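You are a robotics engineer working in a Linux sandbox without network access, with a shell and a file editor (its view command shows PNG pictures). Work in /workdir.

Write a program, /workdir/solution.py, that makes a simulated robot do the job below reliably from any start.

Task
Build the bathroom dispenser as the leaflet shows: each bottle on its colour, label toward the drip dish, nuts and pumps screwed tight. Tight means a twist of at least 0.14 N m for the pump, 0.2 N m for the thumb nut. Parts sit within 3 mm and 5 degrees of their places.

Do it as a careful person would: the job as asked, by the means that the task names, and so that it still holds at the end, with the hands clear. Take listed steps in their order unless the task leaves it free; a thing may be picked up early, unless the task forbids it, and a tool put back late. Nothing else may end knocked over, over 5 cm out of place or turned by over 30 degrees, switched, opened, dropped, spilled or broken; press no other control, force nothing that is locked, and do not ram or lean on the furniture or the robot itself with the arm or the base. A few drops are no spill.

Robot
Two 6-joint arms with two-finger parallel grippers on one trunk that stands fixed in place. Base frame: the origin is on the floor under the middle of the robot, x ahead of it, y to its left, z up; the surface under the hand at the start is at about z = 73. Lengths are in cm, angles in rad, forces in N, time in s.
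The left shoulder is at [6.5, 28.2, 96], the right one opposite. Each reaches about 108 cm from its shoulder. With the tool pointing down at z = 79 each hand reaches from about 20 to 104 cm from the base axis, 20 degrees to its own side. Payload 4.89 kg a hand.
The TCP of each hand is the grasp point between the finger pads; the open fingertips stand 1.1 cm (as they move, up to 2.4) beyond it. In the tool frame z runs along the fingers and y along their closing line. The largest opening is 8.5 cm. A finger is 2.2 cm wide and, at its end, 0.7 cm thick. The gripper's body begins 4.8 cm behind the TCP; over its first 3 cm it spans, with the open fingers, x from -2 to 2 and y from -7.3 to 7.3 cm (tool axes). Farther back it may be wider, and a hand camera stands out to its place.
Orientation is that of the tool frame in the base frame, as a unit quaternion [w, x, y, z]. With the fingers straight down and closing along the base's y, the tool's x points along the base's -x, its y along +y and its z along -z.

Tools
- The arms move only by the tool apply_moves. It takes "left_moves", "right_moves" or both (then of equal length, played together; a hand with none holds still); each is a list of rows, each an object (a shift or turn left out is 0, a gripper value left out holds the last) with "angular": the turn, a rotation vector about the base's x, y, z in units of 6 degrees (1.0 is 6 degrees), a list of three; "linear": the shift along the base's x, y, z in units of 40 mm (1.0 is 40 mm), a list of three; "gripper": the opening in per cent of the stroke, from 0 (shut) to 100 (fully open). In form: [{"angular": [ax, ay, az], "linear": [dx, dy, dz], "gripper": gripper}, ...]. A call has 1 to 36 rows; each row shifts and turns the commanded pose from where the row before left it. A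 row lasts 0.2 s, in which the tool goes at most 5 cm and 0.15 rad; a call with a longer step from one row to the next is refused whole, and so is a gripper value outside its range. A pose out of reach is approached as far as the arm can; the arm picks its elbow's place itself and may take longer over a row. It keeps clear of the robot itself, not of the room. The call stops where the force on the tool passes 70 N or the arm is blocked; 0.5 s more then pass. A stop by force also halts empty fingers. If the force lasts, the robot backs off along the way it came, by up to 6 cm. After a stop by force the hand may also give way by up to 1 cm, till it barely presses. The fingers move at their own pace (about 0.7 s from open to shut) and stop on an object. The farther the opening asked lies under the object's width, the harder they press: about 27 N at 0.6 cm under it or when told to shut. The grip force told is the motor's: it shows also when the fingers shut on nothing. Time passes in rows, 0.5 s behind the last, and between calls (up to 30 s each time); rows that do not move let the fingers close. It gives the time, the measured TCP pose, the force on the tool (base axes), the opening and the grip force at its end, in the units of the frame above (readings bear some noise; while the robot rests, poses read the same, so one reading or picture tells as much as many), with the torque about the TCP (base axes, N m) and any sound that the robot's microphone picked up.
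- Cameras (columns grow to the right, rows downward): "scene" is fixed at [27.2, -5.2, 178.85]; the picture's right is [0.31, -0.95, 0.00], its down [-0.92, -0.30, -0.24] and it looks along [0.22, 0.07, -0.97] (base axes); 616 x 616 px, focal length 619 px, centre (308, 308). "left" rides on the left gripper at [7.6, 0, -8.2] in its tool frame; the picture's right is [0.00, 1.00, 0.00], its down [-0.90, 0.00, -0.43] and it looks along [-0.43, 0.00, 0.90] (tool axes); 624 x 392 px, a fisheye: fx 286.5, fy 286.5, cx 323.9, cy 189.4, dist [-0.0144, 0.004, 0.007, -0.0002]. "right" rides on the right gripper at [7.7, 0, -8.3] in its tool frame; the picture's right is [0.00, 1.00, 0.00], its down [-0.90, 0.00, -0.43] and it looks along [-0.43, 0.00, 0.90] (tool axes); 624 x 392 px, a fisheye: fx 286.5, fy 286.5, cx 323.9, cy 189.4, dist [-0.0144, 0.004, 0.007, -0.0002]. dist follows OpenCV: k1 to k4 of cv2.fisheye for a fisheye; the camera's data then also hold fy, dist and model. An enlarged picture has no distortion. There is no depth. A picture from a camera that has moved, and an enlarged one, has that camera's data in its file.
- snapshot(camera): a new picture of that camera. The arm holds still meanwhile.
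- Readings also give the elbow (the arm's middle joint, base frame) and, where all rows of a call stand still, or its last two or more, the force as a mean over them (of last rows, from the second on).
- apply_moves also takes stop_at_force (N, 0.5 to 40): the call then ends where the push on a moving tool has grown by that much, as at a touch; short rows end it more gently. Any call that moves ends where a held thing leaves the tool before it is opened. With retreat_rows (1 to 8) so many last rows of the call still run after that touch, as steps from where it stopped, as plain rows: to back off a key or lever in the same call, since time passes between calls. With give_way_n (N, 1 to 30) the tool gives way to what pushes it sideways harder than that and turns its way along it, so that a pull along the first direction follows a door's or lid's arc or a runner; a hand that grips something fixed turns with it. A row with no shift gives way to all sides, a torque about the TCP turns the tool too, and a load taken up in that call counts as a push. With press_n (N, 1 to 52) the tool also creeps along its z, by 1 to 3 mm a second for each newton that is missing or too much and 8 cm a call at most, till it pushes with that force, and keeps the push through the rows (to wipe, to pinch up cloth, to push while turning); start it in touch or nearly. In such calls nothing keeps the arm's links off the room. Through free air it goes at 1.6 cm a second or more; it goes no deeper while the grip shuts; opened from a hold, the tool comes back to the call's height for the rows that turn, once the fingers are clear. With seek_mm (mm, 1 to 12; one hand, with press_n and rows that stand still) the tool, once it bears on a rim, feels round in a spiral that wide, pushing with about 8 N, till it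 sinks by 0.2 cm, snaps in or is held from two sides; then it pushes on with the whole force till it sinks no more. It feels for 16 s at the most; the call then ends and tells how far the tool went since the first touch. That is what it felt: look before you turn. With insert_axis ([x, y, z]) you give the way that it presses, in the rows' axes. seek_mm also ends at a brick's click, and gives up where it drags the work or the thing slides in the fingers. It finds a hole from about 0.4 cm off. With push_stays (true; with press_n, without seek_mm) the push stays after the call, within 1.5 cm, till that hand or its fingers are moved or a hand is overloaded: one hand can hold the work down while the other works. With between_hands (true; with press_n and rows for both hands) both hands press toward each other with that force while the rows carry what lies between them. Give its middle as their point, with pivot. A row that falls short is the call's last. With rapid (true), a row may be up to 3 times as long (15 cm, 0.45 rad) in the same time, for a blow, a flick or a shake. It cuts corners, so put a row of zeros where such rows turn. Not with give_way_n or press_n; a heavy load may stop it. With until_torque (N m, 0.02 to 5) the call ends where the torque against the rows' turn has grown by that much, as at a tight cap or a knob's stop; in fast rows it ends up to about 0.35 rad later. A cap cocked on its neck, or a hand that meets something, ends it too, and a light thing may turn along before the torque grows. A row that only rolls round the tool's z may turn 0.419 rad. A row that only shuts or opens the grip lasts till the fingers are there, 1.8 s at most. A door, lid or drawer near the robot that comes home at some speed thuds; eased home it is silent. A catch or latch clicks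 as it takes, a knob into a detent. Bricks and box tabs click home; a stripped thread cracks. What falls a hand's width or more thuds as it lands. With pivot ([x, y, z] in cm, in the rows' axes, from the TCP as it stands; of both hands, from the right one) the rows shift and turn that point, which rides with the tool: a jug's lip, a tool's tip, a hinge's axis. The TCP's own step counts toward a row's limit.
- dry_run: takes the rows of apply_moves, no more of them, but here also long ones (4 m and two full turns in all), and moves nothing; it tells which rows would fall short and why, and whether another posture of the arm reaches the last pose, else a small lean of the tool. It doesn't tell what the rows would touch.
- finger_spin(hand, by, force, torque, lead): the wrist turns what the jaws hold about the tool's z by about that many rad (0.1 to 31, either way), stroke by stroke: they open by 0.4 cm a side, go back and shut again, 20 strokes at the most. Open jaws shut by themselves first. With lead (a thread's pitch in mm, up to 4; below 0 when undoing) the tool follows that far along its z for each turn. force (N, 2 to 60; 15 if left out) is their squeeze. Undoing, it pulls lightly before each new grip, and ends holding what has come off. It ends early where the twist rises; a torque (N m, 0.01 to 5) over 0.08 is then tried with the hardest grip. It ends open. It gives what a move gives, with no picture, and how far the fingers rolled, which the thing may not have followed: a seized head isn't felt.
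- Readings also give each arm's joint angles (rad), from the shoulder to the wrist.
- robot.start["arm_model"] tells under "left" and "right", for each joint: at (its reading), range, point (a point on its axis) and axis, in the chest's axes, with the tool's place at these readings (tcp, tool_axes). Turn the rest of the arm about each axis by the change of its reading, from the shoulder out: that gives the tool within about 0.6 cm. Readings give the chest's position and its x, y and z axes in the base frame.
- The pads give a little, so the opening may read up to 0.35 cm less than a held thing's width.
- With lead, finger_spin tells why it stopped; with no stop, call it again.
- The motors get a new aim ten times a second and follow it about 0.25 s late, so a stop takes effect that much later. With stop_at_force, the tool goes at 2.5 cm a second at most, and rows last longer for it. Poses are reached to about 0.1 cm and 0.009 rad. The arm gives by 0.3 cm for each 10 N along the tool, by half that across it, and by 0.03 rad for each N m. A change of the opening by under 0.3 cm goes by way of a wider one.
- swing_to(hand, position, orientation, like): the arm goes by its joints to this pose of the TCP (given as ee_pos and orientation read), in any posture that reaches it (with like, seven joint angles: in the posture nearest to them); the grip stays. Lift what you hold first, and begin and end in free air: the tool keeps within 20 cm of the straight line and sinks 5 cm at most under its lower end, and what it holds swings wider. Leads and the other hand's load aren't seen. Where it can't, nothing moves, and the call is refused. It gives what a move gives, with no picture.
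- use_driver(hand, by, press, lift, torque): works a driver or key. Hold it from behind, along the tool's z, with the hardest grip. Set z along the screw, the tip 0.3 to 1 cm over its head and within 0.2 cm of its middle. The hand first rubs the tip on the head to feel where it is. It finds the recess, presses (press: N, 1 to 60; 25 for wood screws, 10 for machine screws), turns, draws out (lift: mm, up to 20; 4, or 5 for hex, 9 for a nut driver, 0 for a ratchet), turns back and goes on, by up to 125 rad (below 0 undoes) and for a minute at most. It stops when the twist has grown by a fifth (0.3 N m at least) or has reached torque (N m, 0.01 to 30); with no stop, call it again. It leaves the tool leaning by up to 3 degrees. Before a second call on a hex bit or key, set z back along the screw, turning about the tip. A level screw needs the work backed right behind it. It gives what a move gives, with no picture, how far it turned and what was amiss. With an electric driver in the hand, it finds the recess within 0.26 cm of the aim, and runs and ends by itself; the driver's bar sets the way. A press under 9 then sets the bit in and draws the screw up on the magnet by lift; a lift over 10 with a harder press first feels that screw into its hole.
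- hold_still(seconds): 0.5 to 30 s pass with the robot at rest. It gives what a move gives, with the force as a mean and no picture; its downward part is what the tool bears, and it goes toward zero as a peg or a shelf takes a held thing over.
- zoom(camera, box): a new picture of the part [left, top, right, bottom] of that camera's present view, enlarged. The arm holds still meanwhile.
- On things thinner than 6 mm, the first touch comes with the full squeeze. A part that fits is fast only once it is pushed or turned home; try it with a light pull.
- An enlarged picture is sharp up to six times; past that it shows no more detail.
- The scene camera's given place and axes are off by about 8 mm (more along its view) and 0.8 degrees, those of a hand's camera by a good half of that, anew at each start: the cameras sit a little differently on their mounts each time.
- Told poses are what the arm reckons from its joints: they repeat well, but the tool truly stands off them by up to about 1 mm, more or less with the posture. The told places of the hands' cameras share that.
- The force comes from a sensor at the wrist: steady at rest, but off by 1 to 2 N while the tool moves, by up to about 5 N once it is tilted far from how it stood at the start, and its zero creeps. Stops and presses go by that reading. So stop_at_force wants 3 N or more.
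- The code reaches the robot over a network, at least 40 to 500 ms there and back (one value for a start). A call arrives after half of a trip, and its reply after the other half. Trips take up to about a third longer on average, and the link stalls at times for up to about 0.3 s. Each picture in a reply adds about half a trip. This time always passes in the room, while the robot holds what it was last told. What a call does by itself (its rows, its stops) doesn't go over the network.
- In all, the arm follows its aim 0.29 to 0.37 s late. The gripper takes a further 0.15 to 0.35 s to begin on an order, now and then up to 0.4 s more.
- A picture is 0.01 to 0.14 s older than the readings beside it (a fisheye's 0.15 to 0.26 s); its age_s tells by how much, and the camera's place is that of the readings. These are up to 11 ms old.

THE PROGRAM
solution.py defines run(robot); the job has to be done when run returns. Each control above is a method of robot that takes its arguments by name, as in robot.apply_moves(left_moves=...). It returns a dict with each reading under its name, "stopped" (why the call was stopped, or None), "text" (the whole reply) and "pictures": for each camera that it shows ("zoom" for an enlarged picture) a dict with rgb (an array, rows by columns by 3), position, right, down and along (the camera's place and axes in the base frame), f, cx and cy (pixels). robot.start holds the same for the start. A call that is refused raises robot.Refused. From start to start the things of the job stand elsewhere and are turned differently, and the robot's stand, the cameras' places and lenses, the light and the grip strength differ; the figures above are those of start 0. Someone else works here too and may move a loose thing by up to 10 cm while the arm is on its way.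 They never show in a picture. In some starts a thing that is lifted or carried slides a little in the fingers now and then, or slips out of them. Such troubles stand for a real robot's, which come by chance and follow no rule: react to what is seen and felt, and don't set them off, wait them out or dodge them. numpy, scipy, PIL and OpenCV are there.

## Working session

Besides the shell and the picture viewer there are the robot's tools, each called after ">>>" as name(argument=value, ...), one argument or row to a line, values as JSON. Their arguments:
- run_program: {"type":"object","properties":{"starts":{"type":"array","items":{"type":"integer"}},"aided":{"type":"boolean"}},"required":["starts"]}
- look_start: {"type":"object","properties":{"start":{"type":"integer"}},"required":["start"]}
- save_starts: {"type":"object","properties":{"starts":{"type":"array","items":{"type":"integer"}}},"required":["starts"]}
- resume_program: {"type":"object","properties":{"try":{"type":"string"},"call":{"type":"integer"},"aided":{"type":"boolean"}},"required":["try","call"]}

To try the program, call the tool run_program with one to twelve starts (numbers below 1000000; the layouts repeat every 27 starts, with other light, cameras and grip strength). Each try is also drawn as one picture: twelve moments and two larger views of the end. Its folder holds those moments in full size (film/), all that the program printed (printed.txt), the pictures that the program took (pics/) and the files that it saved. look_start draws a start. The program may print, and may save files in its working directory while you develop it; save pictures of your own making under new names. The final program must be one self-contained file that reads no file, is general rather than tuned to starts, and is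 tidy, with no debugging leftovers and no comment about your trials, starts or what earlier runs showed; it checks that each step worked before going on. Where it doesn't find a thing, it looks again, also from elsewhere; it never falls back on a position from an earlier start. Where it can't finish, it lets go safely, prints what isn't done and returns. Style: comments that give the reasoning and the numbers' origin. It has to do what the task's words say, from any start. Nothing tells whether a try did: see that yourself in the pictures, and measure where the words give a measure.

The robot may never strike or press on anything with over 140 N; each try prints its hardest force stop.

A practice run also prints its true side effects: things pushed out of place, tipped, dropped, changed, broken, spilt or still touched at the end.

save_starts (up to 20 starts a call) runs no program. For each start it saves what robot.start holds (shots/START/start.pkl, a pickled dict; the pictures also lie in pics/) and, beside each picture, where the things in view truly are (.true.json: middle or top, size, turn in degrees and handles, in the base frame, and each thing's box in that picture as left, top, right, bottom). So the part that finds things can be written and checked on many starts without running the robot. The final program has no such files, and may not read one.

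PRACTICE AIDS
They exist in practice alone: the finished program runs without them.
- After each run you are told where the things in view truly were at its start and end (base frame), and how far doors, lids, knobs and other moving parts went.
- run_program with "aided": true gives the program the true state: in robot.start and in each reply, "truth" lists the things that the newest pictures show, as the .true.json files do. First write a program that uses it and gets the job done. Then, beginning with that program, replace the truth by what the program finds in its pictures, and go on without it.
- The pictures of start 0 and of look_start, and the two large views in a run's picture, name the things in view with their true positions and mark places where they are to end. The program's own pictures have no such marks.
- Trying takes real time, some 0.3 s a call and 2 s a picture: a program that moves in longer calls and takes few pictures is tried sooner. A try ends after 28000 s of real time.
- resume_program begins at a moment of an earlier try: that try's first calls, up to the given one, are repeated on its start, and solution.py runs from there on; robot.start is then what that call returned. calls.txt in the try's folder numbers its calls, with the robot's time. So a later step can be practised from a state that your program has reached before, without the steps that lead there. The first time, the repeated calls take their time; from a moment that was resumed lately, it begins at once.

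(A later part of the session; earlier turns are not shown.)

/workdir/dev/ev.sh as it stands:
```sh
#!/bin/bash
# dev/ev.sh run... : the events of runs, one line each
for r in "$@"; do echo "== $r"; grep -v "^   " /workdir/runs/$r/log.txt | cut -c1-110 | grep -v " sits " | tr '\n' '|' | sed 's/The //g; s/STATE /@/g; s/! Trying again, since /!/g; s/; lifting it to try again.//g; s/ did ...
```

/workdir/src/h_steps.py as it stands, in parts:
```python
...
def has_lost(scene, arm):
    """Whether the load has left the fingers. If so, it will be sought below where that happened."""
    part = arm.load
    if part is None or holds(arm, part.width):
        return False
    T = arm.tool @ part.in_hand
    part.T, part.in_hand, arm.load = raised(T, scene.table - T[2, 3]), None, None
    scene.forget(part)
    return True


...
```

>>> run_program(
  starts=[0,2,4,7,11,13,17,21],
  aided=true,
)

```text
start 0: the program ran to its end; ended at 2002 s after 845 calls; force stops 0; side effects: none; picture: runs/025_start0/film.png
truly, at the start (base frame, cm): shampoo bottle middle [54.9, 32.6, 79.4], turned -21.0 degrees; conditioner bottle middle [68.4, 6.9, 79.4], turned 16.0 degrees; shower gel bottle middle [43.1, 34.4, 79.4], turned -117.0 degrees; teak sleeve middle [60.0, -14.5, 79.0], turned 90.0 degrees; teak sleeve middle [66.9, -14.5, 79.0], turned 90.0 degrees; drip dish middle [53.1, 25.1, 73.9], turned 178.0 degrees; lock bar middle [42.0, 6.0, 74.6], turned -90.0 degrees; thumb nut middle [41.3, -15.5, 74.0], turned -67.0 degrees; thumb nut middle [57.6, -19.7, 74.0], turned 17.0 degrees; pump middle [68.8, -21.5, 74.4], turned 16.0 degrees; pump middle [72.5, -23.2, 75.1], turned 113.0 degrees; pump middle [67.9, -5.8, 75.1], turned -148.0 degrees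; flask handle middle [53.5, 53.8, 78.8], turned -90.0 degrees; block battery middle [58.5, -41.5, 73.9], turned -90.0 degrees; fuse middle [67.5, -41.5, 74.1], turned -90.0 degrees; dispenser base middle [56.0, 6.0, 80.2], turned -90.0 degrees
truly, at the end (base frame, cm): shampoo bottle middle [58.6, 12.0, 81.4], turned -90.0 degrees; conditioner bottle middle [58.6, 6.0, 81.4], turned -90.0 degrees; shower gel bottle middle [58.6, 0.0, 81.4], turned -90.0 degrees; teak sleeve middle [58.6, 17.6, 80.2], turned 118.0 degrees; teak sleeve middle [58.6, -5.6, 80.2], turned 124.0 degrees; drip dish middle [52.5, 6.0, 75.9], turned 90.0 degrees; lock bar middle [42.0, 6.0, 74.6], turned -90.0 degrees; thumb nut middle [41.3, -15.5, 74.0], turned -67.0 degrees; thumb nut middle [57.6, -19.7, 74.0], turned 17.0 degrees; pump middle [68.8, -21.5, 74.4], turned 16.0 degrees; pump middle [72.5, -23.2, 75.1], turned 113.0 degrees; pump middle [67.9, -5.8, 75.1], turned -148.0 degrees; flask handle middle [53.5, 53.8, 78.8], turned -90.0 degrees; steel lid middle [43.0, 54.5, 75.3], turned -90.0 degrees; block battery middle [58.5, -41.5, 73.9], turned -90.0 degrees; fuse middle [67.5, -41.5, 74.1], turned -90.0 degrees
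real 2910 cpu 495 mem 628 Not done, since no sleeve is to be found: the sleeves, the lock bar, the thumb nuts, the p

start 2: the program ran to its end; ended at 2486 s after 1067 calls; force stops 0; side effects: none; picture: runs/025_start2/film.png
truly, at the start (base frame, cm): shampoo bottle middle [52.7, 25.6, 79.4], turned 115.0 degrees; conditioner bottle middle [43.5, 22.1, 79.4], turned -82.0 degrees; shower gel bottle middle [43.0, 14.4, 79.4], turned -124.0 degrees; teak sleeve middle [60.0, -24.5, 79.0], turned 90.0 degrees; teak sleeve middle [67.0, -24.5, 79.0], turned 91.0 degrees; drip dish middle [68.1, 16.7, 73.9], turned 104.0 degrees; lock bar middle [42.6, -4.2, 74.6], turned -90.0 degrees; thumb nut middle [39.6, -33.0, 74.0], turned 163.0 degrees; thumb nut middle [35.9, -14.7, 74.0], turned -157.0 degrees; pump middle [54.6, -23.9, 74.7], turned -61.0 degrees; pump middle [85.4, -41.5, 75.1], turned -147.0 degrees; pump middle [69.6, -13.3, 74.3], turned 22.0 degrees; dispenser base middle [56.0, -4.0, 80.2], turned -90.0 degrees; block battery middle [58.5, -51.5, 73.9], turned -90.0 degrees; fuse middle [67.5, -51.5, 74.1], turned -90.0 degrees; leaflet middle [84.2, -4.2, 86.3], turned -91.0 degrees
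truly, at the end (base frame, cm): shampoo bottle middle [52.7, 25.6, 79.4], turned 115.0 degrees; conditioner bottle middle [39.9, 22.0, 79.4], turned -90.0 degrees; shower gel bottle middle [47.7, 5.3, 75.3], turned 89.0 degrees; teak sleeve middle [60.0, -24.5, 79.0], turned 90.0 degrees; teak sleeve middle [67.0, -24.5, 79.0], turned 91.0 degrees; drip dish middle [52.5, -4.0, 75.9], turned 90.0 degrees; lock bar middle [66.0, 32.0, 73.4], turned -30.0 degrees; thumb nut middle [39.6, -33.0, 74.0], turned 163.0 degrees; thumb nut middle [35.9, -14.7, 74.0], turned -157.0 degrees; pump middle [54.6, -23.9, 74.7], turned -61.0 degrees; pump middle [85.4, -41.5, 75.1], turned -147.0 degrees; pump middle [69.6, -13.3, 74.3], turned 22.0 degrees; flask handle middle [53.5, 43.8, 78.8], turned -90.0 degrees; steel lid middle [43.0, 44.5, 75.3], turned -90.0 degrees; block battery middle [58.5, -51.5, 73.9], turned -90.0 degrees; fuse middle [67.5, -51.5, 74.1], turned -90.0 degrees
real 3582 cpu 588 mem 1022 Not done, since the bottle is still not in a hand: the bottles, the sleeves, the lock bar,

start 4: the program ran to its end; ended at 2230 s after 829 calls; force stops 0; side effects: disp shower was dropped, not set down; disp bar was dropped, not set down; disp drip was dropped, not set down; disp nut0 was dropped, not set down; picture: runs/025_start4/film.png
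truly, at the start (base frame, cm): shampoo bottle middle [55.0, 25.2, 79.4], turned -149.0 degrees; conditioner bottle middle [41.6, 18.4, 79.4], turned 98.0 degrees; shower gel bottle middle [53.0, 37.2, 79.4], turned -96.0 degrees; teak sleeve middle [60.0, -19.5, 79.0], turned 90.0 degrees; teak sleeve middle [67.0, -19.5, 79.0], turned 90.0 degrees; drip dish middle [73.7, 34.5, 73.9], turned -162.0 degrees; lock bar middle [42.6, 1.1, 74.6], turned -91.0 degrees; thumb nut middle [50.7, -24.2, 74.0], turned -80.0 degrees; thumb nut middle [66.5, 13.8, 74.0], turned -14.0 degrees; pump middle [39.1, -26.3, 75.1], turned -84.0 degrees; pump middle [70.4, -6.2, 75.1], turned -130.0 degrees; pump middle [80.7, -31.6, 75.1], turned -33.0 degrees; fuse middle [67.5, -46.5, 74.1], turned -90.0 degrees; block battery middle [58.5, -46.5, 73.9], turned -90.0 degrees; flask handle middle [53.5, 48.8, 78.8], turned -90.0 degrees; teak surround middle [63.5, -58.8, 74.3], turned 0.0 degrees
truly, at the end (base frame, cm): shampoo bottle middle [58.6, 7.0, 81.4], turned -91.0 degrees; conditioner bottle middle [58.6, 1.0, 81.4], turned -91.0 degrees; shower gel bottle middle [58.6, -5.0, 81.4], turned -91.0 degrees; teak sleeve middle [58.6, -10.6, 80.2], turned 28.0 degrees; teak sleeve middle [58.6, 12.6, 80.2], turned 117.0 degrees; drip dish middle [52.5, 1.0, 75.9], turned 90.0 degrees; lock bar middle [58.6, 1.1, 85.9], turned -90.0 degrees; thumb nut middle [58.6, -10.6, 87.3], turned 20.0 degrees; thumb nut middle [58.5, 12.6, 87.3], turned -19.0 degrees; pump middle [59.5, -4.9, 84.2], turned 92.0 degrees; pump middle [57.7, 7.1, 84.2], turned -91.0 degrees; pump middle [57.8, 0.7, 84.2], turned -67.0 degrees; flask handle middle [53.5, 48.8, 78.8], turned -90.0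 degrees; steel lid middle [43.0, 49.5, 75.3], turned -90.0 degrees; block battery middle [58.5, -46.5, 73.9], turned -90.0 degrees; fuse middle [67.5, -46.5, 74.1], turned -90.0 degrees
real 3623 cpu 337 mem 552 The dispenser is built.

start 7: the program ran to its end; ended at 782 s after 317 calls; force stops 0; side effects: disp bar is still touched; picture: runs/025_start7/film.png
truly, at the start (base frame, cm): shampoo bottle middle [64.2, 35.0, 79.4], turned 5.0 degrees; conditioner bottle middle [64.9, 48.5, 79.4], turned -30.0 degrees; shower gel bottle middle [52.0, 31.6, 79.4], turned 141.0 degrees; teak sleeve middle [70.0, -9.5, 79.0], turned 90.0 degrees; teak sleeve middle [77.0, -9.5, 79.0], turned 90.0 degrees; drip dish middle [79.9, 29.5, 73.9], turned -108.0 degrees; lock bar middle [52.1, 11.3, 74.6], turned -91.0 degrees; thumb nut middle [46.3, 7.2, 74.0], turned 52.0 degrees; thumb nut middle [57.4, -11.9, 74.0], turned 130.0 degrees; pump middle [77.6, -3.8, 74.4], turned -76.0 degrees; pump middle [62.3, -8.9, 74.1], turned 43.0 degrees; pump middle [74.9, -22.5, 80.2], turned -36.0 degrees; flask handle middle [63.5, 58.8, 78.8], turned -90.0 degrees; block battery middle [68.5, -36.5, 73.9], turned -90.0 degrees; steel lid middle [53.0, 59.5, 75.3], turned -90.0 degrees; fuse middle [77.5, -36.5, 74.1], turned -90.0 degrees
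truly, at the end (base frame, cm): shampoo bottle middle [68.6, 17.0, 81.4], turned -90.0 degrees; conditioner bottle middle [68.6, 11.0, 81.4], turned -90.0 degrees; shower gel bottle middle [68.6, 5.0, 81.4], turned -90.0 degrees; teak sleeve middle [68.6, 22.6, 80.2], turned 77.0 degrees; teak sleeve middle [68.6, -0.5, 80.2], turned 120.0 degrees; drip dish middle [62.5, 11.0, 75.9], turned 90.0 degrees; lock bar middle [60.1, -9.6, 99.1], turned -69.0 degrees; thumb nut middle [46.3, 7.2, 74.0], turned 52.0 degrees; thumb nut middle [57.4, -11.9, 74.0], turned 130.0 degrees; pump middle [77.6, -3.8, 74.4], turned -76.0 degrees; pump middle [62.3, -8.9, 74.1], turned 43.0 degrees; pump middle [74.9, -22.5, 80.2], turned -36.0 degrees; dispenser base middle [66.0, 11.0, 80.2], turned -90.0 degrees; block battery middle [68.5, -36.5, 73.9], turned -90.0 degrees; leaflet middle [98.0, 1.8, 86.3], turned -98.0 degrees; fuse middle [77.5, -36.5, 74.1], turned -90.0 degrees
real 1264 cpu 203 mem 574 Not done, since the bar sits too badly in the fingers: the lock bar, the thumb nuts, the p

start 11: the program ran to its end; ended at 466 s after 212 calls; force stops 0; side effects: disp conditioner on the floor; picture: runs/025_start11/film.png
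truly, at the start (base frame, cm): shampoo bottle middle [82.2, 12.6, 79.4], turned 77.0 degrees; conditioner bottle middle [58.0, 34.2, 79.4], turned 60.0 degrees; shower gel bottle middle [68.6, 24.1, 79.4], turned -105.0 degrees; teak sleeve middle [75.0, -19.5, 79.0], turned 90.0 degrees; teak sleeve middle [82.0, -19.5, 79.0], turned 90.0 degrees; drip dish middle [79.3, 38.8, 73.9], turned -36.0 degrees; lock bar middle [57.0, 1.0, 74.6], turned -90.0 degrees; thumb nut middle [61.8, 20.4, 74.0], turned -149.0 degrees; thumb nut middle [86.7, -25.4, 74.0], turned 73.0 degrees; pump middle [57.1, -29.6, 74.5], turned 6.0 degrees; pump middle [86.6, -30.2, 75.1], turned 103.0 degrees; pump middle [54.3, -16.7, 75.2], turned -47.0 degrees; block battery middle [73.5, -46.5, 73.9], turned -90.0 degrees; dispenser base middle [71.0, 1.0, 80.2], turned -90.0 degrees; fuse middle [82.5, -46.5, 74.1], turned -90.0 degrees; flask handle middle [68.5, 48.8, 78.8], turned -90.0 degrees
truly, at the end (base frame, cm): shampoo bottle middle [82.2, 12.6, 79.4], turned 77.0 degrees; conditioner bottle middle [28.3, 39.0, 2.3], turned -104.0 degrees; shower gel bottle middle [73.6, -4.9, 81.4], turned -90.0 degrees; teak sleeve middle [75.0, -19.5, 79.0], turned 90.0 degrees; teak sleeve middle [82.0, -19.5, 79.0], turned 90.0 degrees; drip dish middle [67.5, 1.0, 75.9], turned -90.0 degrees; lock bar middle [57.0, 1.0, 74.6], turned -90.0 degrees; thumb nut middle [61.8, 20.4, 74.0], turned -149.0 degrees; thumb nut middle [86.7, -25.4, 74.0], turned 73.0 degrees; pump middle [57.1, -29.6, 74.5], turned 6.0 degrees; pump middle [86.6, -30.2, 75.1], turned 103.0 degrees; pump middle [54.3, -16.7, 75.2], turned -47.0 degrees; flask handle middle [68.5, 48.8, 78.8], turned -90.0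 degrees; steel lid middle [58.0, 49.5, 75.3], turned -90.0 degrees; block battery middle [73.5, -46.5, 73.9], turned -90.0 degrees; fuse middle [82.5, -46.5, 74.1], turned -90.0 degrees
real 821 cpu 125 mem 560 Not done, since no bottle is to be found: the bottles, the sleeves, the lock bar, the thum

start 13: the program ran to its end; ended at 4070 s after 1297 calls; force stops 0; side effects: disp pump0 on the floor; disp nut0 was dropped, not set down; disp shampoo was dropped, not set down; disp shower was dropped, not set down; picture: runs/025_start13/film.png
truly, at the start (base frame, cm): shampoo bottle middle [64.4, 22.3, 79.4], turned -40.0 degrees; conditioner bottle middle [45.0, 14.0, 79.4], turned -171.0 degrees; shower gel bottle middle [45.3, 25.6, 79.4], turned 32.0 degrees; teak sleeve middle [65.0, -29.5, 79.0], turned 90.0 degrees; teak sleeve middle [72.0, -29.5, 79.0], turned 90.0 degrees; drip dish middle [76.7, -5.5, 73.9], turned 83.0 degrees; lock bar middle [47.0, -9.0, 74.6], turned -90.0 degrees; thumb nut middle [80.1, -42.4, 74.0], turned 7.0 degrees; thumb nut middle [40.6, -22.7, 74.0], turned -134.0 degrees; pump middle [42.0, -37.4, 75.1], turned 80.0 degrees; pump middle [55.8, -28.1, 75.1], turned 96.0 degrees; pump middle [74.6, -13.4, 75.1], turned 37.0 degrees; flask handle middle [58.5, 38.8, 78.8], turned -90.0 degrees; dispenser base middle [61.0, -9.0, 80.2], turned -90.0 degrees; block battery middle [63.5, -56.5, 73.9], turned -90.0 degrees; steel lid middle [48.0, 39.5, 75.3], turned -90.0 degrees
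truly, at the end (base frame, cm): shampoo bottle middle [63.6, -3.0, 81.4], turned -91.0 degrees; conditioner bottle middle [63.6, -9.0, 81.4], turned -91.0 degrees; shower gel bottle middle [63.6, -15.0, 81.4], turned -90.0 degrees; teak sleeve middle [63.6, -20.6, 80.2], turned 151.0 degrees; teak sleeve middle [63.6, 2.7, 80.2], turned 137.0 degrees; drip dish middle [57.5, -9.0, 75.9], turned 90.0 degrees; lock bar middle [63.5, -9.0, 85.9], turned -90.0 degrees; thumb nut middle [63.6, -20.6, 87.3], turned -11.0 degrees; thumb nut middle [63.6, 2.6, 87.3], turned -133.0 degrees; pump middle [43.7, -28.5, 1.3], turned -81.0 degrees; pump middle [62.7, -2.8, 84.2], turned -98.0 degrees; pump middle [62.7, -8.9, 84.2], turned -93.0 degrees; flask handle middle [58.5, 38.8, 78.8], turned -90.0 degrees; steel lid middle [48.0, 39.5, 75.3], turned -90.0 degrees; block battery middle [63.5, -56.5, 73.9], turned -90.0 degrees; fuse middle [72.5, -56.5, 74.1], turned -90.0 degrees
real 6347 cpu 1490 mem 759 Not done, since no pump is to be found: the pumps.

start 17: the program ran to its end; ended at 862 s after 377 calls; force stops 0; side effects: none; picture: runs/025_start17/film.png
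truly, at the start (base frame, cm): shampoo bottle middle [82.3, 34.1, 79.4], turned 85.0 degrees; conditioner bottle middle [60.8, 22.3, 79.4], turned -23.0 degrees; shower gel bottle middle [60.8, 32.1, 79.4], turned -92.0 degrees; teak sleeve middle [75.0, -24.5, 79.0], turned 90.0 degrees; teak sleeve middle [82.0, -24.5, 79.0], turned 90.0 degrees; drip dish middle [71.1, 23.5, 73.9], turned 108.0 degrees; lock bar middle [57.0, -4.0, 74.6], turned -90.0 degrees; thumb nut middle [68.0, -26.2, 74.0], turned -9.0 degrees; thumb nut middle [56.4, -22.4, 74.0], turned -33.0 degrees; pump middle [83.2, -17.6, 75.7], turned 89.0 degrees; pump middle [54.4, -37.4, 75.1], turned -88.0 degrees; pump middle [94.8, -33.0, 75.1], turned -147.0 degrees; flask handle middle [68.5, 43.8, 78.8], turned -90.0 degrees; steel lid middle [58.0, 44.5, 75.3], turned -90.0 degrees; dispenser base middle [71.0, -4.0, 80.2], turned -90.0 degrees; block battery middle [73.5, -51.5, 73.9], turned -90.0 degrees
truly, at the end (base frame, cm): shampoo bottle middle [73.7, 2.0, 81.4], turned -91.0 degrees; conditioner bottle middle [73.7, -4.0, 81.4], turned -90.0 degrees; shower gel bottle middle [73.6, -10.0, 81.4], turned -90.0 degrees; teak sleeve middle [73.7, 7.6, 80.2], turned 137.0 degrees; teak sleeve middle [73.6, -15.6, 80.2], turned 117.0 degrees; drip dish middle [67.5, -4.1, 75.9], turned -90.0 degrees; lock bar middle [66.8, -4.0, 77.2], turned -90.0 degrees; thumb nut middle [68.0, -26.2, 74.0], turned -9.0 degrees; thumb nut middle [56.4, -22.4, 74.0], turned -33.0 degrees; pump middle [83.3, -17.4, 75.6], turned 88.0 degrees; pump middle [54.4, -37.4, 75.1], turned -88.0 degrees; pump middle [94.8, -33.0, 75.1], turned -147.0 degrees; flask handle middle [68.5, 43.8, 78.8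], turned -90.0 degrees; steel lid middle [58.0, 44.5, 75.3], turned -90.0 degrees; block battery middle [73.5, -51.5, 73.9], turned -90.0 degrees; fuse middle [82.5, -51.5, 74.1], turned -90.0 degrees
real 1308 cpu 219 mem 659 Not done, since no bar is to be found: the lock bar, the thumb nuts, the pumps.

start 21: the program ran to its end; ended at 927 s after 371 calls; force stops 0; side effects: none; picture: runs/025_start21/film.png
truly, at the start (base frame, cm): shampoo bottle middle [59.3, 25.3, 79.4], turned -165.0 degrees; conditioner bottle middle [41.7, 27.6, 79.4], turned 19.0 degrees; shower gel bottle middle [43.4, 37.7, 79.4], turned -140.0 degrees; teak sleeve middle [65.0, -14.6, 79.0], turned 87.0 degrees; teak sleeve middle [72.0, -14.5, 79.0], turned 90.0 degrees; drip dish middle [79.0, 33.4, 73.9], turned 157.0 degrees; lock bar middle [47.0, 6.0, 74.6], turned -90.0 degrees; thumb nut middle [71.3, 6.9, 74.0], turned -18.0 degrees; thumb nut middle [40.7, -9.2, 74.0], turned -63.0 degrees; pump middle [50.1, -11.2, 74.7], turned 49.0 degrees; pump middle [72.4, -2.6, 74.6], turned 136.0 degrees; pump middle [76.6, -27.4, 74.4], turned 23.0 degrees; dispenser base middle [61.0, 6.0, 80.2], turned -90.0 degrees; block battery middle [63.5, -41.5, 73.9], turned -90.0 degrees; fuse middle [72.5, -41.5, 74.1], turned -90.0 degrees; leaflet middle [90.4, 6.0, 86.3], turned -90.0 degrees
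truly, at the end (base frame, cm): shampoo bottle middle [63.6, 12.0, 81.4], turned -90.0 degrees; conditioner bottle middle [63.6, 6.0, 81.4], turned -91.0 degrees; shower gel bottle middle [63.7, -0.1, 81.4], turned -90.0 degrees; teak sleeve middle [79.0, 6.5, 73.9], turned -3.0 degrees; teak sleeve middle [63.6, 17.6, 80.2], turned 118.0 degrees; drip dish middle [57.5, 5.9, 75.9], turned 90.0 degrees; lock bar middle [47.0, 5.7, 74.6], turned -88.0 degrees; thumb nut middle [46.8, 27.9, 74.0], turned 150.0 degrees; thumb nut middle [40.7, -9.2, 74.0], turned -63.0 degrees; pump middle [49.9, -11.2, 74.7], turned 50.0 degrees; pump middle [61.2, 29.7, 75.1], turned 138.0 degrees; pump middle [76.6, -27.4, 74.4], turned 23.0 degrees; flask handle middle [58.5, 53.8, 78.8], turned -90.0 degrees; steel lid middle [48.0, 54.5, 75.3], turned -90.0 degrees; block battery middle [63.5, -41.5, 73.9], turned -90.0 degrees; fuse middle [72.5, -41.5, 74.1], turned -90.0 degrees
real 1479 cpu 256 mem 542 Not done, since there is no way to take hold of the sleeve: the sleeves, the lock bar, the
```

```bash
cd /workdir; dev/ev.sh 025_start{0,2,4,7,11,13,17,21} | sed 's/the left arm was stopped: what it held has left the tool.|!//g; s/the right arm was stopped: what it held has left the tool.|!//g; s/has left the fingers/lost/g'
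```

```text
== 025_start0
@survey 43 {'pump': 1}|INJECT dish at [52. 10. 81.] 28/31|!the left arm was stopped: what it held has left the tool.|FOUND dish @80 [51.   7.3 76.5] tilt 8>3 err 0.2 true tilt 0|@dish 98|INJECT bottle at [57.  3. 93.] 9/16|!the left arm was stopped: what it held has left the tool.|FOUND bottle @129 [67.1 12.9 76.6] tilt 107>107 err 0.1 true tilt 106|@bottle 159|@bottle 181|@bottle 201|@sleeve 218|INJECT sleeve at [ 59.  -6. 101.] 9/13|!the sleeve is not where it seemed to be.|!the sleeve is not where it seemed to be.|!the sleeve is not where it seemed to be.|!the sleeve is not where it seemed to be.|!the sleeve is not where it seemed to be.|!the sleeve is not where it seemed to be.|Not done, since no sleeve is to be found: the sleeves, the lock bar, the thumb nuts, the pumps.|
== 025_start2
@survey 43 {'pump': 1}|INJECT dish at [56.  0. 97.] 10/21|!the left arm was stopped: what it held has left the tool.|FOUND dish @100 [68.9  9.1 74. ] tilt 1>1 err 0.2 true tilt 0|@dish 116|INJECT bottle at [48.  6. 93.] 3/14|!the left arm was stopped: what it held has left the tool.|FOUND bottle @186 [47.7  5.2 76.1] tilt 89>89 err 0.2 true tilt 90|FOUND bar @206 [66.  32.1 73.4] tilt 0>180 err 0.1 true tilt 0|FOUND bottle @226 [39.9 22.1 79.4] tilt 0>0 err 0.2 true tilt 0|FOUND bottle @246 [40.  22.1 79.4] tilt 0>0 err 0.2 true tilt 0|FOUND bottle @266 [39.9 22.1 79.3] tilt 0>0 err 0.2 true tilt 0|!the bottle is still not in a hand.|FOUND bottle @286 [40.  22.1 79.3] tilt 0>0 err 0.1 true tilt 0|FOUND bottle @306 [40.  22.2 79.3] tilt 0>0 err 0.2 true tilt 0|FOUND bottle @326 [40.  22.2 79.3] tilt 0>0 err 0.2 true tilt 0|FOUND bottle @346 [39.9 22.1 79.3] tilt 0>0 err 0.1 true tilt 0|!the bottle is still not in a hand.|FOUND bottle @366 [40.  22.2 79.4] tilt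 0>0 err 0.2 true tilt 0|FOUND bottle @386 [40.  22.1 79.4] tilt 0>0 err 0.2 true tilt 0|FOUND bottle @406 [40.  22.  79.4] tilt 0>0 err 0.2 true tilt 0|FOUND bottle @426 [40.  22.2 79.4] tilt 0>0 err 0.2 true tilt 0|!the bottle is still not in a hand.|FOUND bottle @446 [40.  22.1 79.3] tilt 0>0 err 0.1 true tilt 0|FOUND bottle @466 [40.  22.  79.3] tilt 0>0 err 0.2 true tilt 0|FOUND bottle @486 [39.9 22.2 79.3] tilt 0>0 err 0.2 true tilt 0|FOUND bottle @506 [39.9 22.2 79.4] tilt 0>0 err 0.2 true tilt 0|!the bottle is still not in a hand.|FOUND bottle @526 [39.9 22.1 79.4] tilt 0>0 err 0.1 true tilt 0|FOUND bottle @546 [39.9 22.1 79.4] tilt 0>0 err 0.1 true tilt 0|FOUND bottle @566 [40.  22.1 79.4] tilt 0>0 err 0.1 true tilt 0|FOUND bottle @586 [40.  22.2 79.3] tilt 0>0 err 0.2 true tilt 0|!the bottle is still not in a hand.|FOUND bottle @606 [40.  22.1 79.3] tilt 0>0 err 0.2 true tilt 0|FOUND bottle @626 [40.  22.2 79.3] tilt 0>0 err 0.2 true tilt 0|FOUND bottle @646 [39.9 22.2 79.4] tilt 0>0 err 0.2 true tilt 0|FOUND bottle @666 [39.9 22.2 79.3] tilt 0>0 err 0.2 true tilt 0|!the bottle is still not in a hand.|FOUND bottle @686 [39.9 22.2 79.4] tilt 0>0 err 0.2 true tilt 0|FOUND bottle @706 [40.  22.2 79.4] tilt 0>0 err 0.1 true tilt 0|FOUND bottle @726 [39.9 22.1 79.4] tilt 0>0 err 0.1 true tilt 0|FOUND bottle @746 [39.9 22.1 79.3] tilt 0>0 err 0.2 true tilt 0|!the bottle is still not in a hand.|FOUND bottle @766 [40.  22.2 79.3] tilt 0>0 err 0.1 true tilt 0|FOUND bottle @786 [39.9 22.  79.3] tilt 0>0 err 0.2 true tilt 0|FOUND bottle @806 [39.9 22.1 79.4] tilt 0>0 err 0.1 true tilt 0|FOUND bottle @826 [39.9 22.1 79.3] tilt 0>0 err 0.1 true tilt 0|!the bottle is still not in a hand.|FOUND bottle @846 [40.  22.1 79.3] tilt 0>0 err 0.2 true tilt 0|FOUND bottle @866 [40.  22.1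 79.4] tilt 0>0 err 0.1 true tilt 0|FOUND bottle @886 [40.  22.2 79.3] tilt 0>0 err 0.2 true tilt 0|FOUND bottle @906 [39.9 22.1 79.3] tilt 0>0 err 0.1 true tilt 0|!the bottle is still not in a hand.|FOUND bottle @926 [39.9 22.1 79.4] tilt 0>0 err 0.1 true tilt 0|FOUND bottle @946 [40.  22.2 79.3] tilt 0>0 err 0.1 true tilt 0|FOUND bottle @966 [40.  22.  79.3] tilt 0>0 err 0.2 true tilt 0|FOUND bottle @986 [40.  22.1 79.3] tilt 0>0 err 0.2 true tilt 0|!the bottle is still not in a hand.|FOUND bottle @1006 [39.9 22.1 79.3] tilt 0>0 err 0.2 true tilt 0|FOUND bottle @1026 [39.9 22.1 79.3] tilt 0>0 err 0.2 true tilt 0|FOUND bottle @1046 [40.  22.1 79.3] tilt 0>0 err 0.2 true tilt 0|FOUND bottle @1066 [40.  22.2 79.4] tilt 0>0 err 0.2 true tilt 0|Not done, since the bottle is still not in a hand: the bottles, the sleeves, the lock bar, the thumb nuts, the|
== 025_start4
@survey 43 {}|INJECT dish at [54.  3. 97.] 19/29|!the left arm was stopped: what it held has left the tool.|FOUND dish @70 [56.1  7.  77.2] tilt 1>1 err 0.1 true tilt 0|@dish 86|INJECT bottle at [48. 26. 98.] 9/29|!the left arm was stopped: what it held has left the tool.|FOUND bottle @118 [45.4 39.5 75.2] tilt 90>90 err 0.2 true tilt 90|@bottle 146|@bottle 166|@bottle 185|INJECT sleeve at [ 60. -19. 101.] 0/17|!the right arm was stopped: what it held has left the tool.|FOUND sleeve @211 [ 60.  -19.6  79.1] tilt 0>180 err 0.1 true tilt 0|@sleeve 228|INJECT sleeve at [ 59. -11. 104.] 9/16|!the right arm was stopped: what it held has left the tool.|FOUND sleeve @256 [ 58.2 -20.2  74.7] tilt 91>90 err 0.1 true tilt 90|@sleeve 284|INJECT bar at [43.  1. 97.] 4/15|!the right arm was stopped: what it held has left the tool.|FOUND bar @312 [42.6  1.1 74.6] tilt 0>179 err 0.1 true tilt 0|bar (0.6 cm short)|!the bar does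 not sit right.|FOUND bar @343 [58.5  1.1 85.8] tilt 1>1 err 0.1 true tilt 0|!the bar does not sit right.|FOUND bar @367 [58.6  1.1 85.8] tilt 3>179 err 0.2 true tilt 0|bar (0.5 cm short)|@bar 391|INJECT nut at [62. -2. 97.] 13/30|!the right arm was stopped: what it held has left the tool.|FOUND nut @419 [67.5 -8.3 74.1] tilt 177>179 err 0.2 true tilt 180|!the left arm was stopped in row 14 (left hand): the held thing left the tool.|FOUND nut @444 [69.2 13.8 74. ] tilt 1>1 err 0.1 true tilt 0|nut 0.27.|@nut 494|nut 0.28.|@nut 544|FOUND pump @551 [70.4 -6.3 75.2] tilt 100>100 err 0.1 true tilt 100|FOUND pump @557 [ 39.2 -26.4  75. ] tilt 98>99 err 0.1 true tilt 100|FOUND pump @563 [ 80.8 -31.6  75.1] tilt 100>100 err 0.1 true tilt 100|INJECT pump at [ 40. -17. 101.] 9/27|!the right arm was stopped: what it held has left the tool.|FOUND pump @591 [ 41.7 -18.8  79.6] tilt 180>180 err 0.1 true tilt 180|pump 0.23 after 542.|@pump 643|pump 0.29 after 875.|@pump 739|INJECT pump at [48. -1. 91.] 6/18|!the right arm was stopped: what it held has left the tool.|FOUND pump @766 [50.5  7.4 78. ] tilt 96>96 err 1.8 true tilt 96|pump (8.4 cm short)|pump 0.25 after 541.|@pump 828|dispenser is built.|
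== 025_start7
@survey 43 {'pump': 1}|INJECT dish at [80. 30. 95.] 2/35|!the left arm was stopped: what it held has left the tool.|FOUND dish @82 [79.9 29.6 73.9] tilt 5>1 err 0.1 true tilt 0|!the fingers missed the dish.|FOUND dish @106 [84.1 36.8 73.9] tilt 1>1 err 0.0 true tilt 0|@dish 123|@bottle 144|@bottle 164|INJECT bottle at [56. 36. 96.] 1/22|!the left arm was stopped: what it held has left the tool.|FOUND bottle @193 [59.9 35.6 79.3] tilt 0>0 err 0.2 true tilt 0|@bottle 211|@sleeve 227|@sleeve 245|INJECT bar at [52. 11. 97.] 4/15|!the right arm was stopped: what it held has left the tool.|FOUND bar @274 [52.2 17.3 74.6] tilt 0>179 err 6.0 true tilt 0|bar (1.2 cm short)|bar (1.3 cm short)|bar (0.6 cm short)|!the right hand missed the bar.|
== 025_start11
@survey 43 {}|INJECT dish at [79. 39. 95.] 2/24|!the left arm was stopped: what it held has left the tool.|FOUND dish @70 [79.4 38.9 73.8] tilt 2>1 err 0.2 true tilt 0|@dish 86|@bottle 102|INJECT bottle at [54. 29. 96.] 7/29|!the left arm was stopped: what it held has left the tool.|Not done, since no bottle is to be found: the bottles, the sleeves, the lock bar, the thumb nuts, the pumps.|
== 025_start13
@survey 43 {}|FOUND pump @49 [ 74.5 -13.3  75. ] tilt 100>100 err 0.2 true tilt 100|INJECT pump at [72. 14. 81.] 16/20|!the left arm was stopped: what it held has left the tool.|@dish 86|INJECT bottle at [ 64. -15.  91.] 22/26|!the left arm was stopped: what it held has left the tool.|FOUND bottle @113 [ 63.5 -14.9  81.3] tilt 2>0 err 0.2 true tilt 0|@bottle 131|@bottle 155|INJECT bottle at [ 64.   8. 101.] 8/18|!the left arm was stopped: what it held has left the tool.|FOUND bottle @182 [70.3  6.8 75.2] tilt 90>90 err 0.2 true tilt 90|@bottle 210|INJECT sleeve at [ 65. -27. 104.] 3/17|!the right arm was stopped: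 what it held has left the tool.|FOUND sleeve @236 [ 65.  -29.5  79. ] tilt 0>180 err 0.1 true tilt 0|@sleeve 252|@sleeve 268|INJECT bar at [47. -9. 95.] 2/15|!the left arm was stopped: what it held has left the tool.|FOUND bar @357 [47.  -8.9 74.5] tilt 0>179 err 0.1 true tilt 0|@bar 373|nut 0.33.|@nut 411|INJECT nut at [ 77. -38.  97.] 6/18|!the right arm was stopped: what it held has left the tool.|FOUND nut @439 [ 80.2 -42.5  73.8] tilt 0>0 err 0.2 true tilt 0|nut 0.29.|@nut 483|FOUND pump @489 [ 55.7 -28.   75.2] tilt 100>100 err 0.2 true tilt 100|FOUND pump @495 [ 41.8 -37.2  75.2] tilt 100>100 err 0.2 true tilt 100|FOUND pump @502 [74.  15.6 75.1] tilt 101>100 err 0.1 true tilt 100|INJECT pump at [ 73.  19. 100.] 5/29|!the left arm was stopped: what it held has left the tool.|FOUND pump @528 [71.7  4.  75.1] tilt 101>100 err 0.1 true tilt 100|pump 0.23 after 544.|@pump 588|INJECT pump at [ 30. -36. 102.] 9/33|!the right arm was stopped: what it held has left the tool.|pump 0.24 after 539.|@pump 983|Not done, since no pump is to be found: the pumps.|
== 025_start17
@survey 43 {}|INJECT dish at [68. -2. 97.] 11/21|!the left arm was stopped: what it held has left the tool.|FOUND dish @70 [69.2  7.7 76.4] tilt 15>15 err 0.2 true tilt 15|dish (0.6 cm short)|dish (0.3 cm short)|dish (0.5 cm short)|dish (0.7 cm short)|@dish 113|INJECT bottle at [66. 15. 98.] 7/21|!the left arm was stopped: what it held has left the tool.|FOUND bottle @143 [73.  17.4 75.1] tilt 90>90 err 0.2 true tilt 90|@bottle 174|@bottle 191|@bottle 213|INJECT sleeve at [ 82. -25. 104.] 1/17|!the right arm was stopped: what it held has left the tool.|FOUND sleeve @238 [ 75.5 -21.7  74.2] tilt 85>94 err 0.1 true tilt 95|@sleeve 254|@sleeve 272|INJECT bar at [74. -4. 94.] 11/15|!the left arm was stopped: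 what it held has left the tool.|Not done, since no bar is to be found: the lock bar, the thumb nuts, the pumps.|
== 025_start21
@survey 43 {}|INJECT dish at [49. 23. 92.] 11/25|!the left arm was stopped: what it held has left the tool.|FOUND dish @72 [51.1 25.3 75.1] tilt 7>7 err 0.2 true tilt 8|!the fingers missed the dish.|FOUND dish @97 [52.4 26.3 75. ] tilt 8>7 err 0.1 true tilt 8|@dish 113|@bottle 136|INJECT bottle at [54. 15. 91.] 6/16|!the left arm was stopped: what it held has left the tool.|FOUND bottle @165 [57.4 19.2 77.2] tilt 90>90 err 0.1 true tilt 90|@bottle 196|FOUND bottle @202 [59.8 25.6 79.3] tilt 0>0 err 0.1 true tilt 0|INJECT bottle at [ 60.  25. 101.] 4/25|!the left arm was stopped: what it held has left the tool.|FOUND bottle @230 [52.  21.3 75.7] tilt 85>85 err 0.2 true tilt 85|@bottle 248|INJECT sleeve at [ 65.  -5. 104.] 5/17|!the right arm was stopped: what it held has left the tool.|FOUND sleeve @277 [ 66.7 -15.3  74.7] tilt 91>90 err 0.1 true tilt 90|@sleeve 294|INJECT sleeve at [ 74.   5. 105.] 10/23|!the right arm was stopped: what it held has left the tool.|FOUND sleeve @321 [79.3  6.5 73.9] tilt 90>89 err 0.3 true tilt 90|FOUND pump @328 [72.5 -2.7 74.6] tilt 94>94 err 0.0 true tilt 94|FOUND pump @349 [61.2 29.7 75.1] tilt 97>100 err 0.0 true tilt 100|FOUND nut @370 [46.9 28.  73.9] tilt 0>0 err 0.2 true tilt 0|Not done, since there is no way to take hold of the sleeve: the sleeves, the lock bar, the thumb nuts, the pum|
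```

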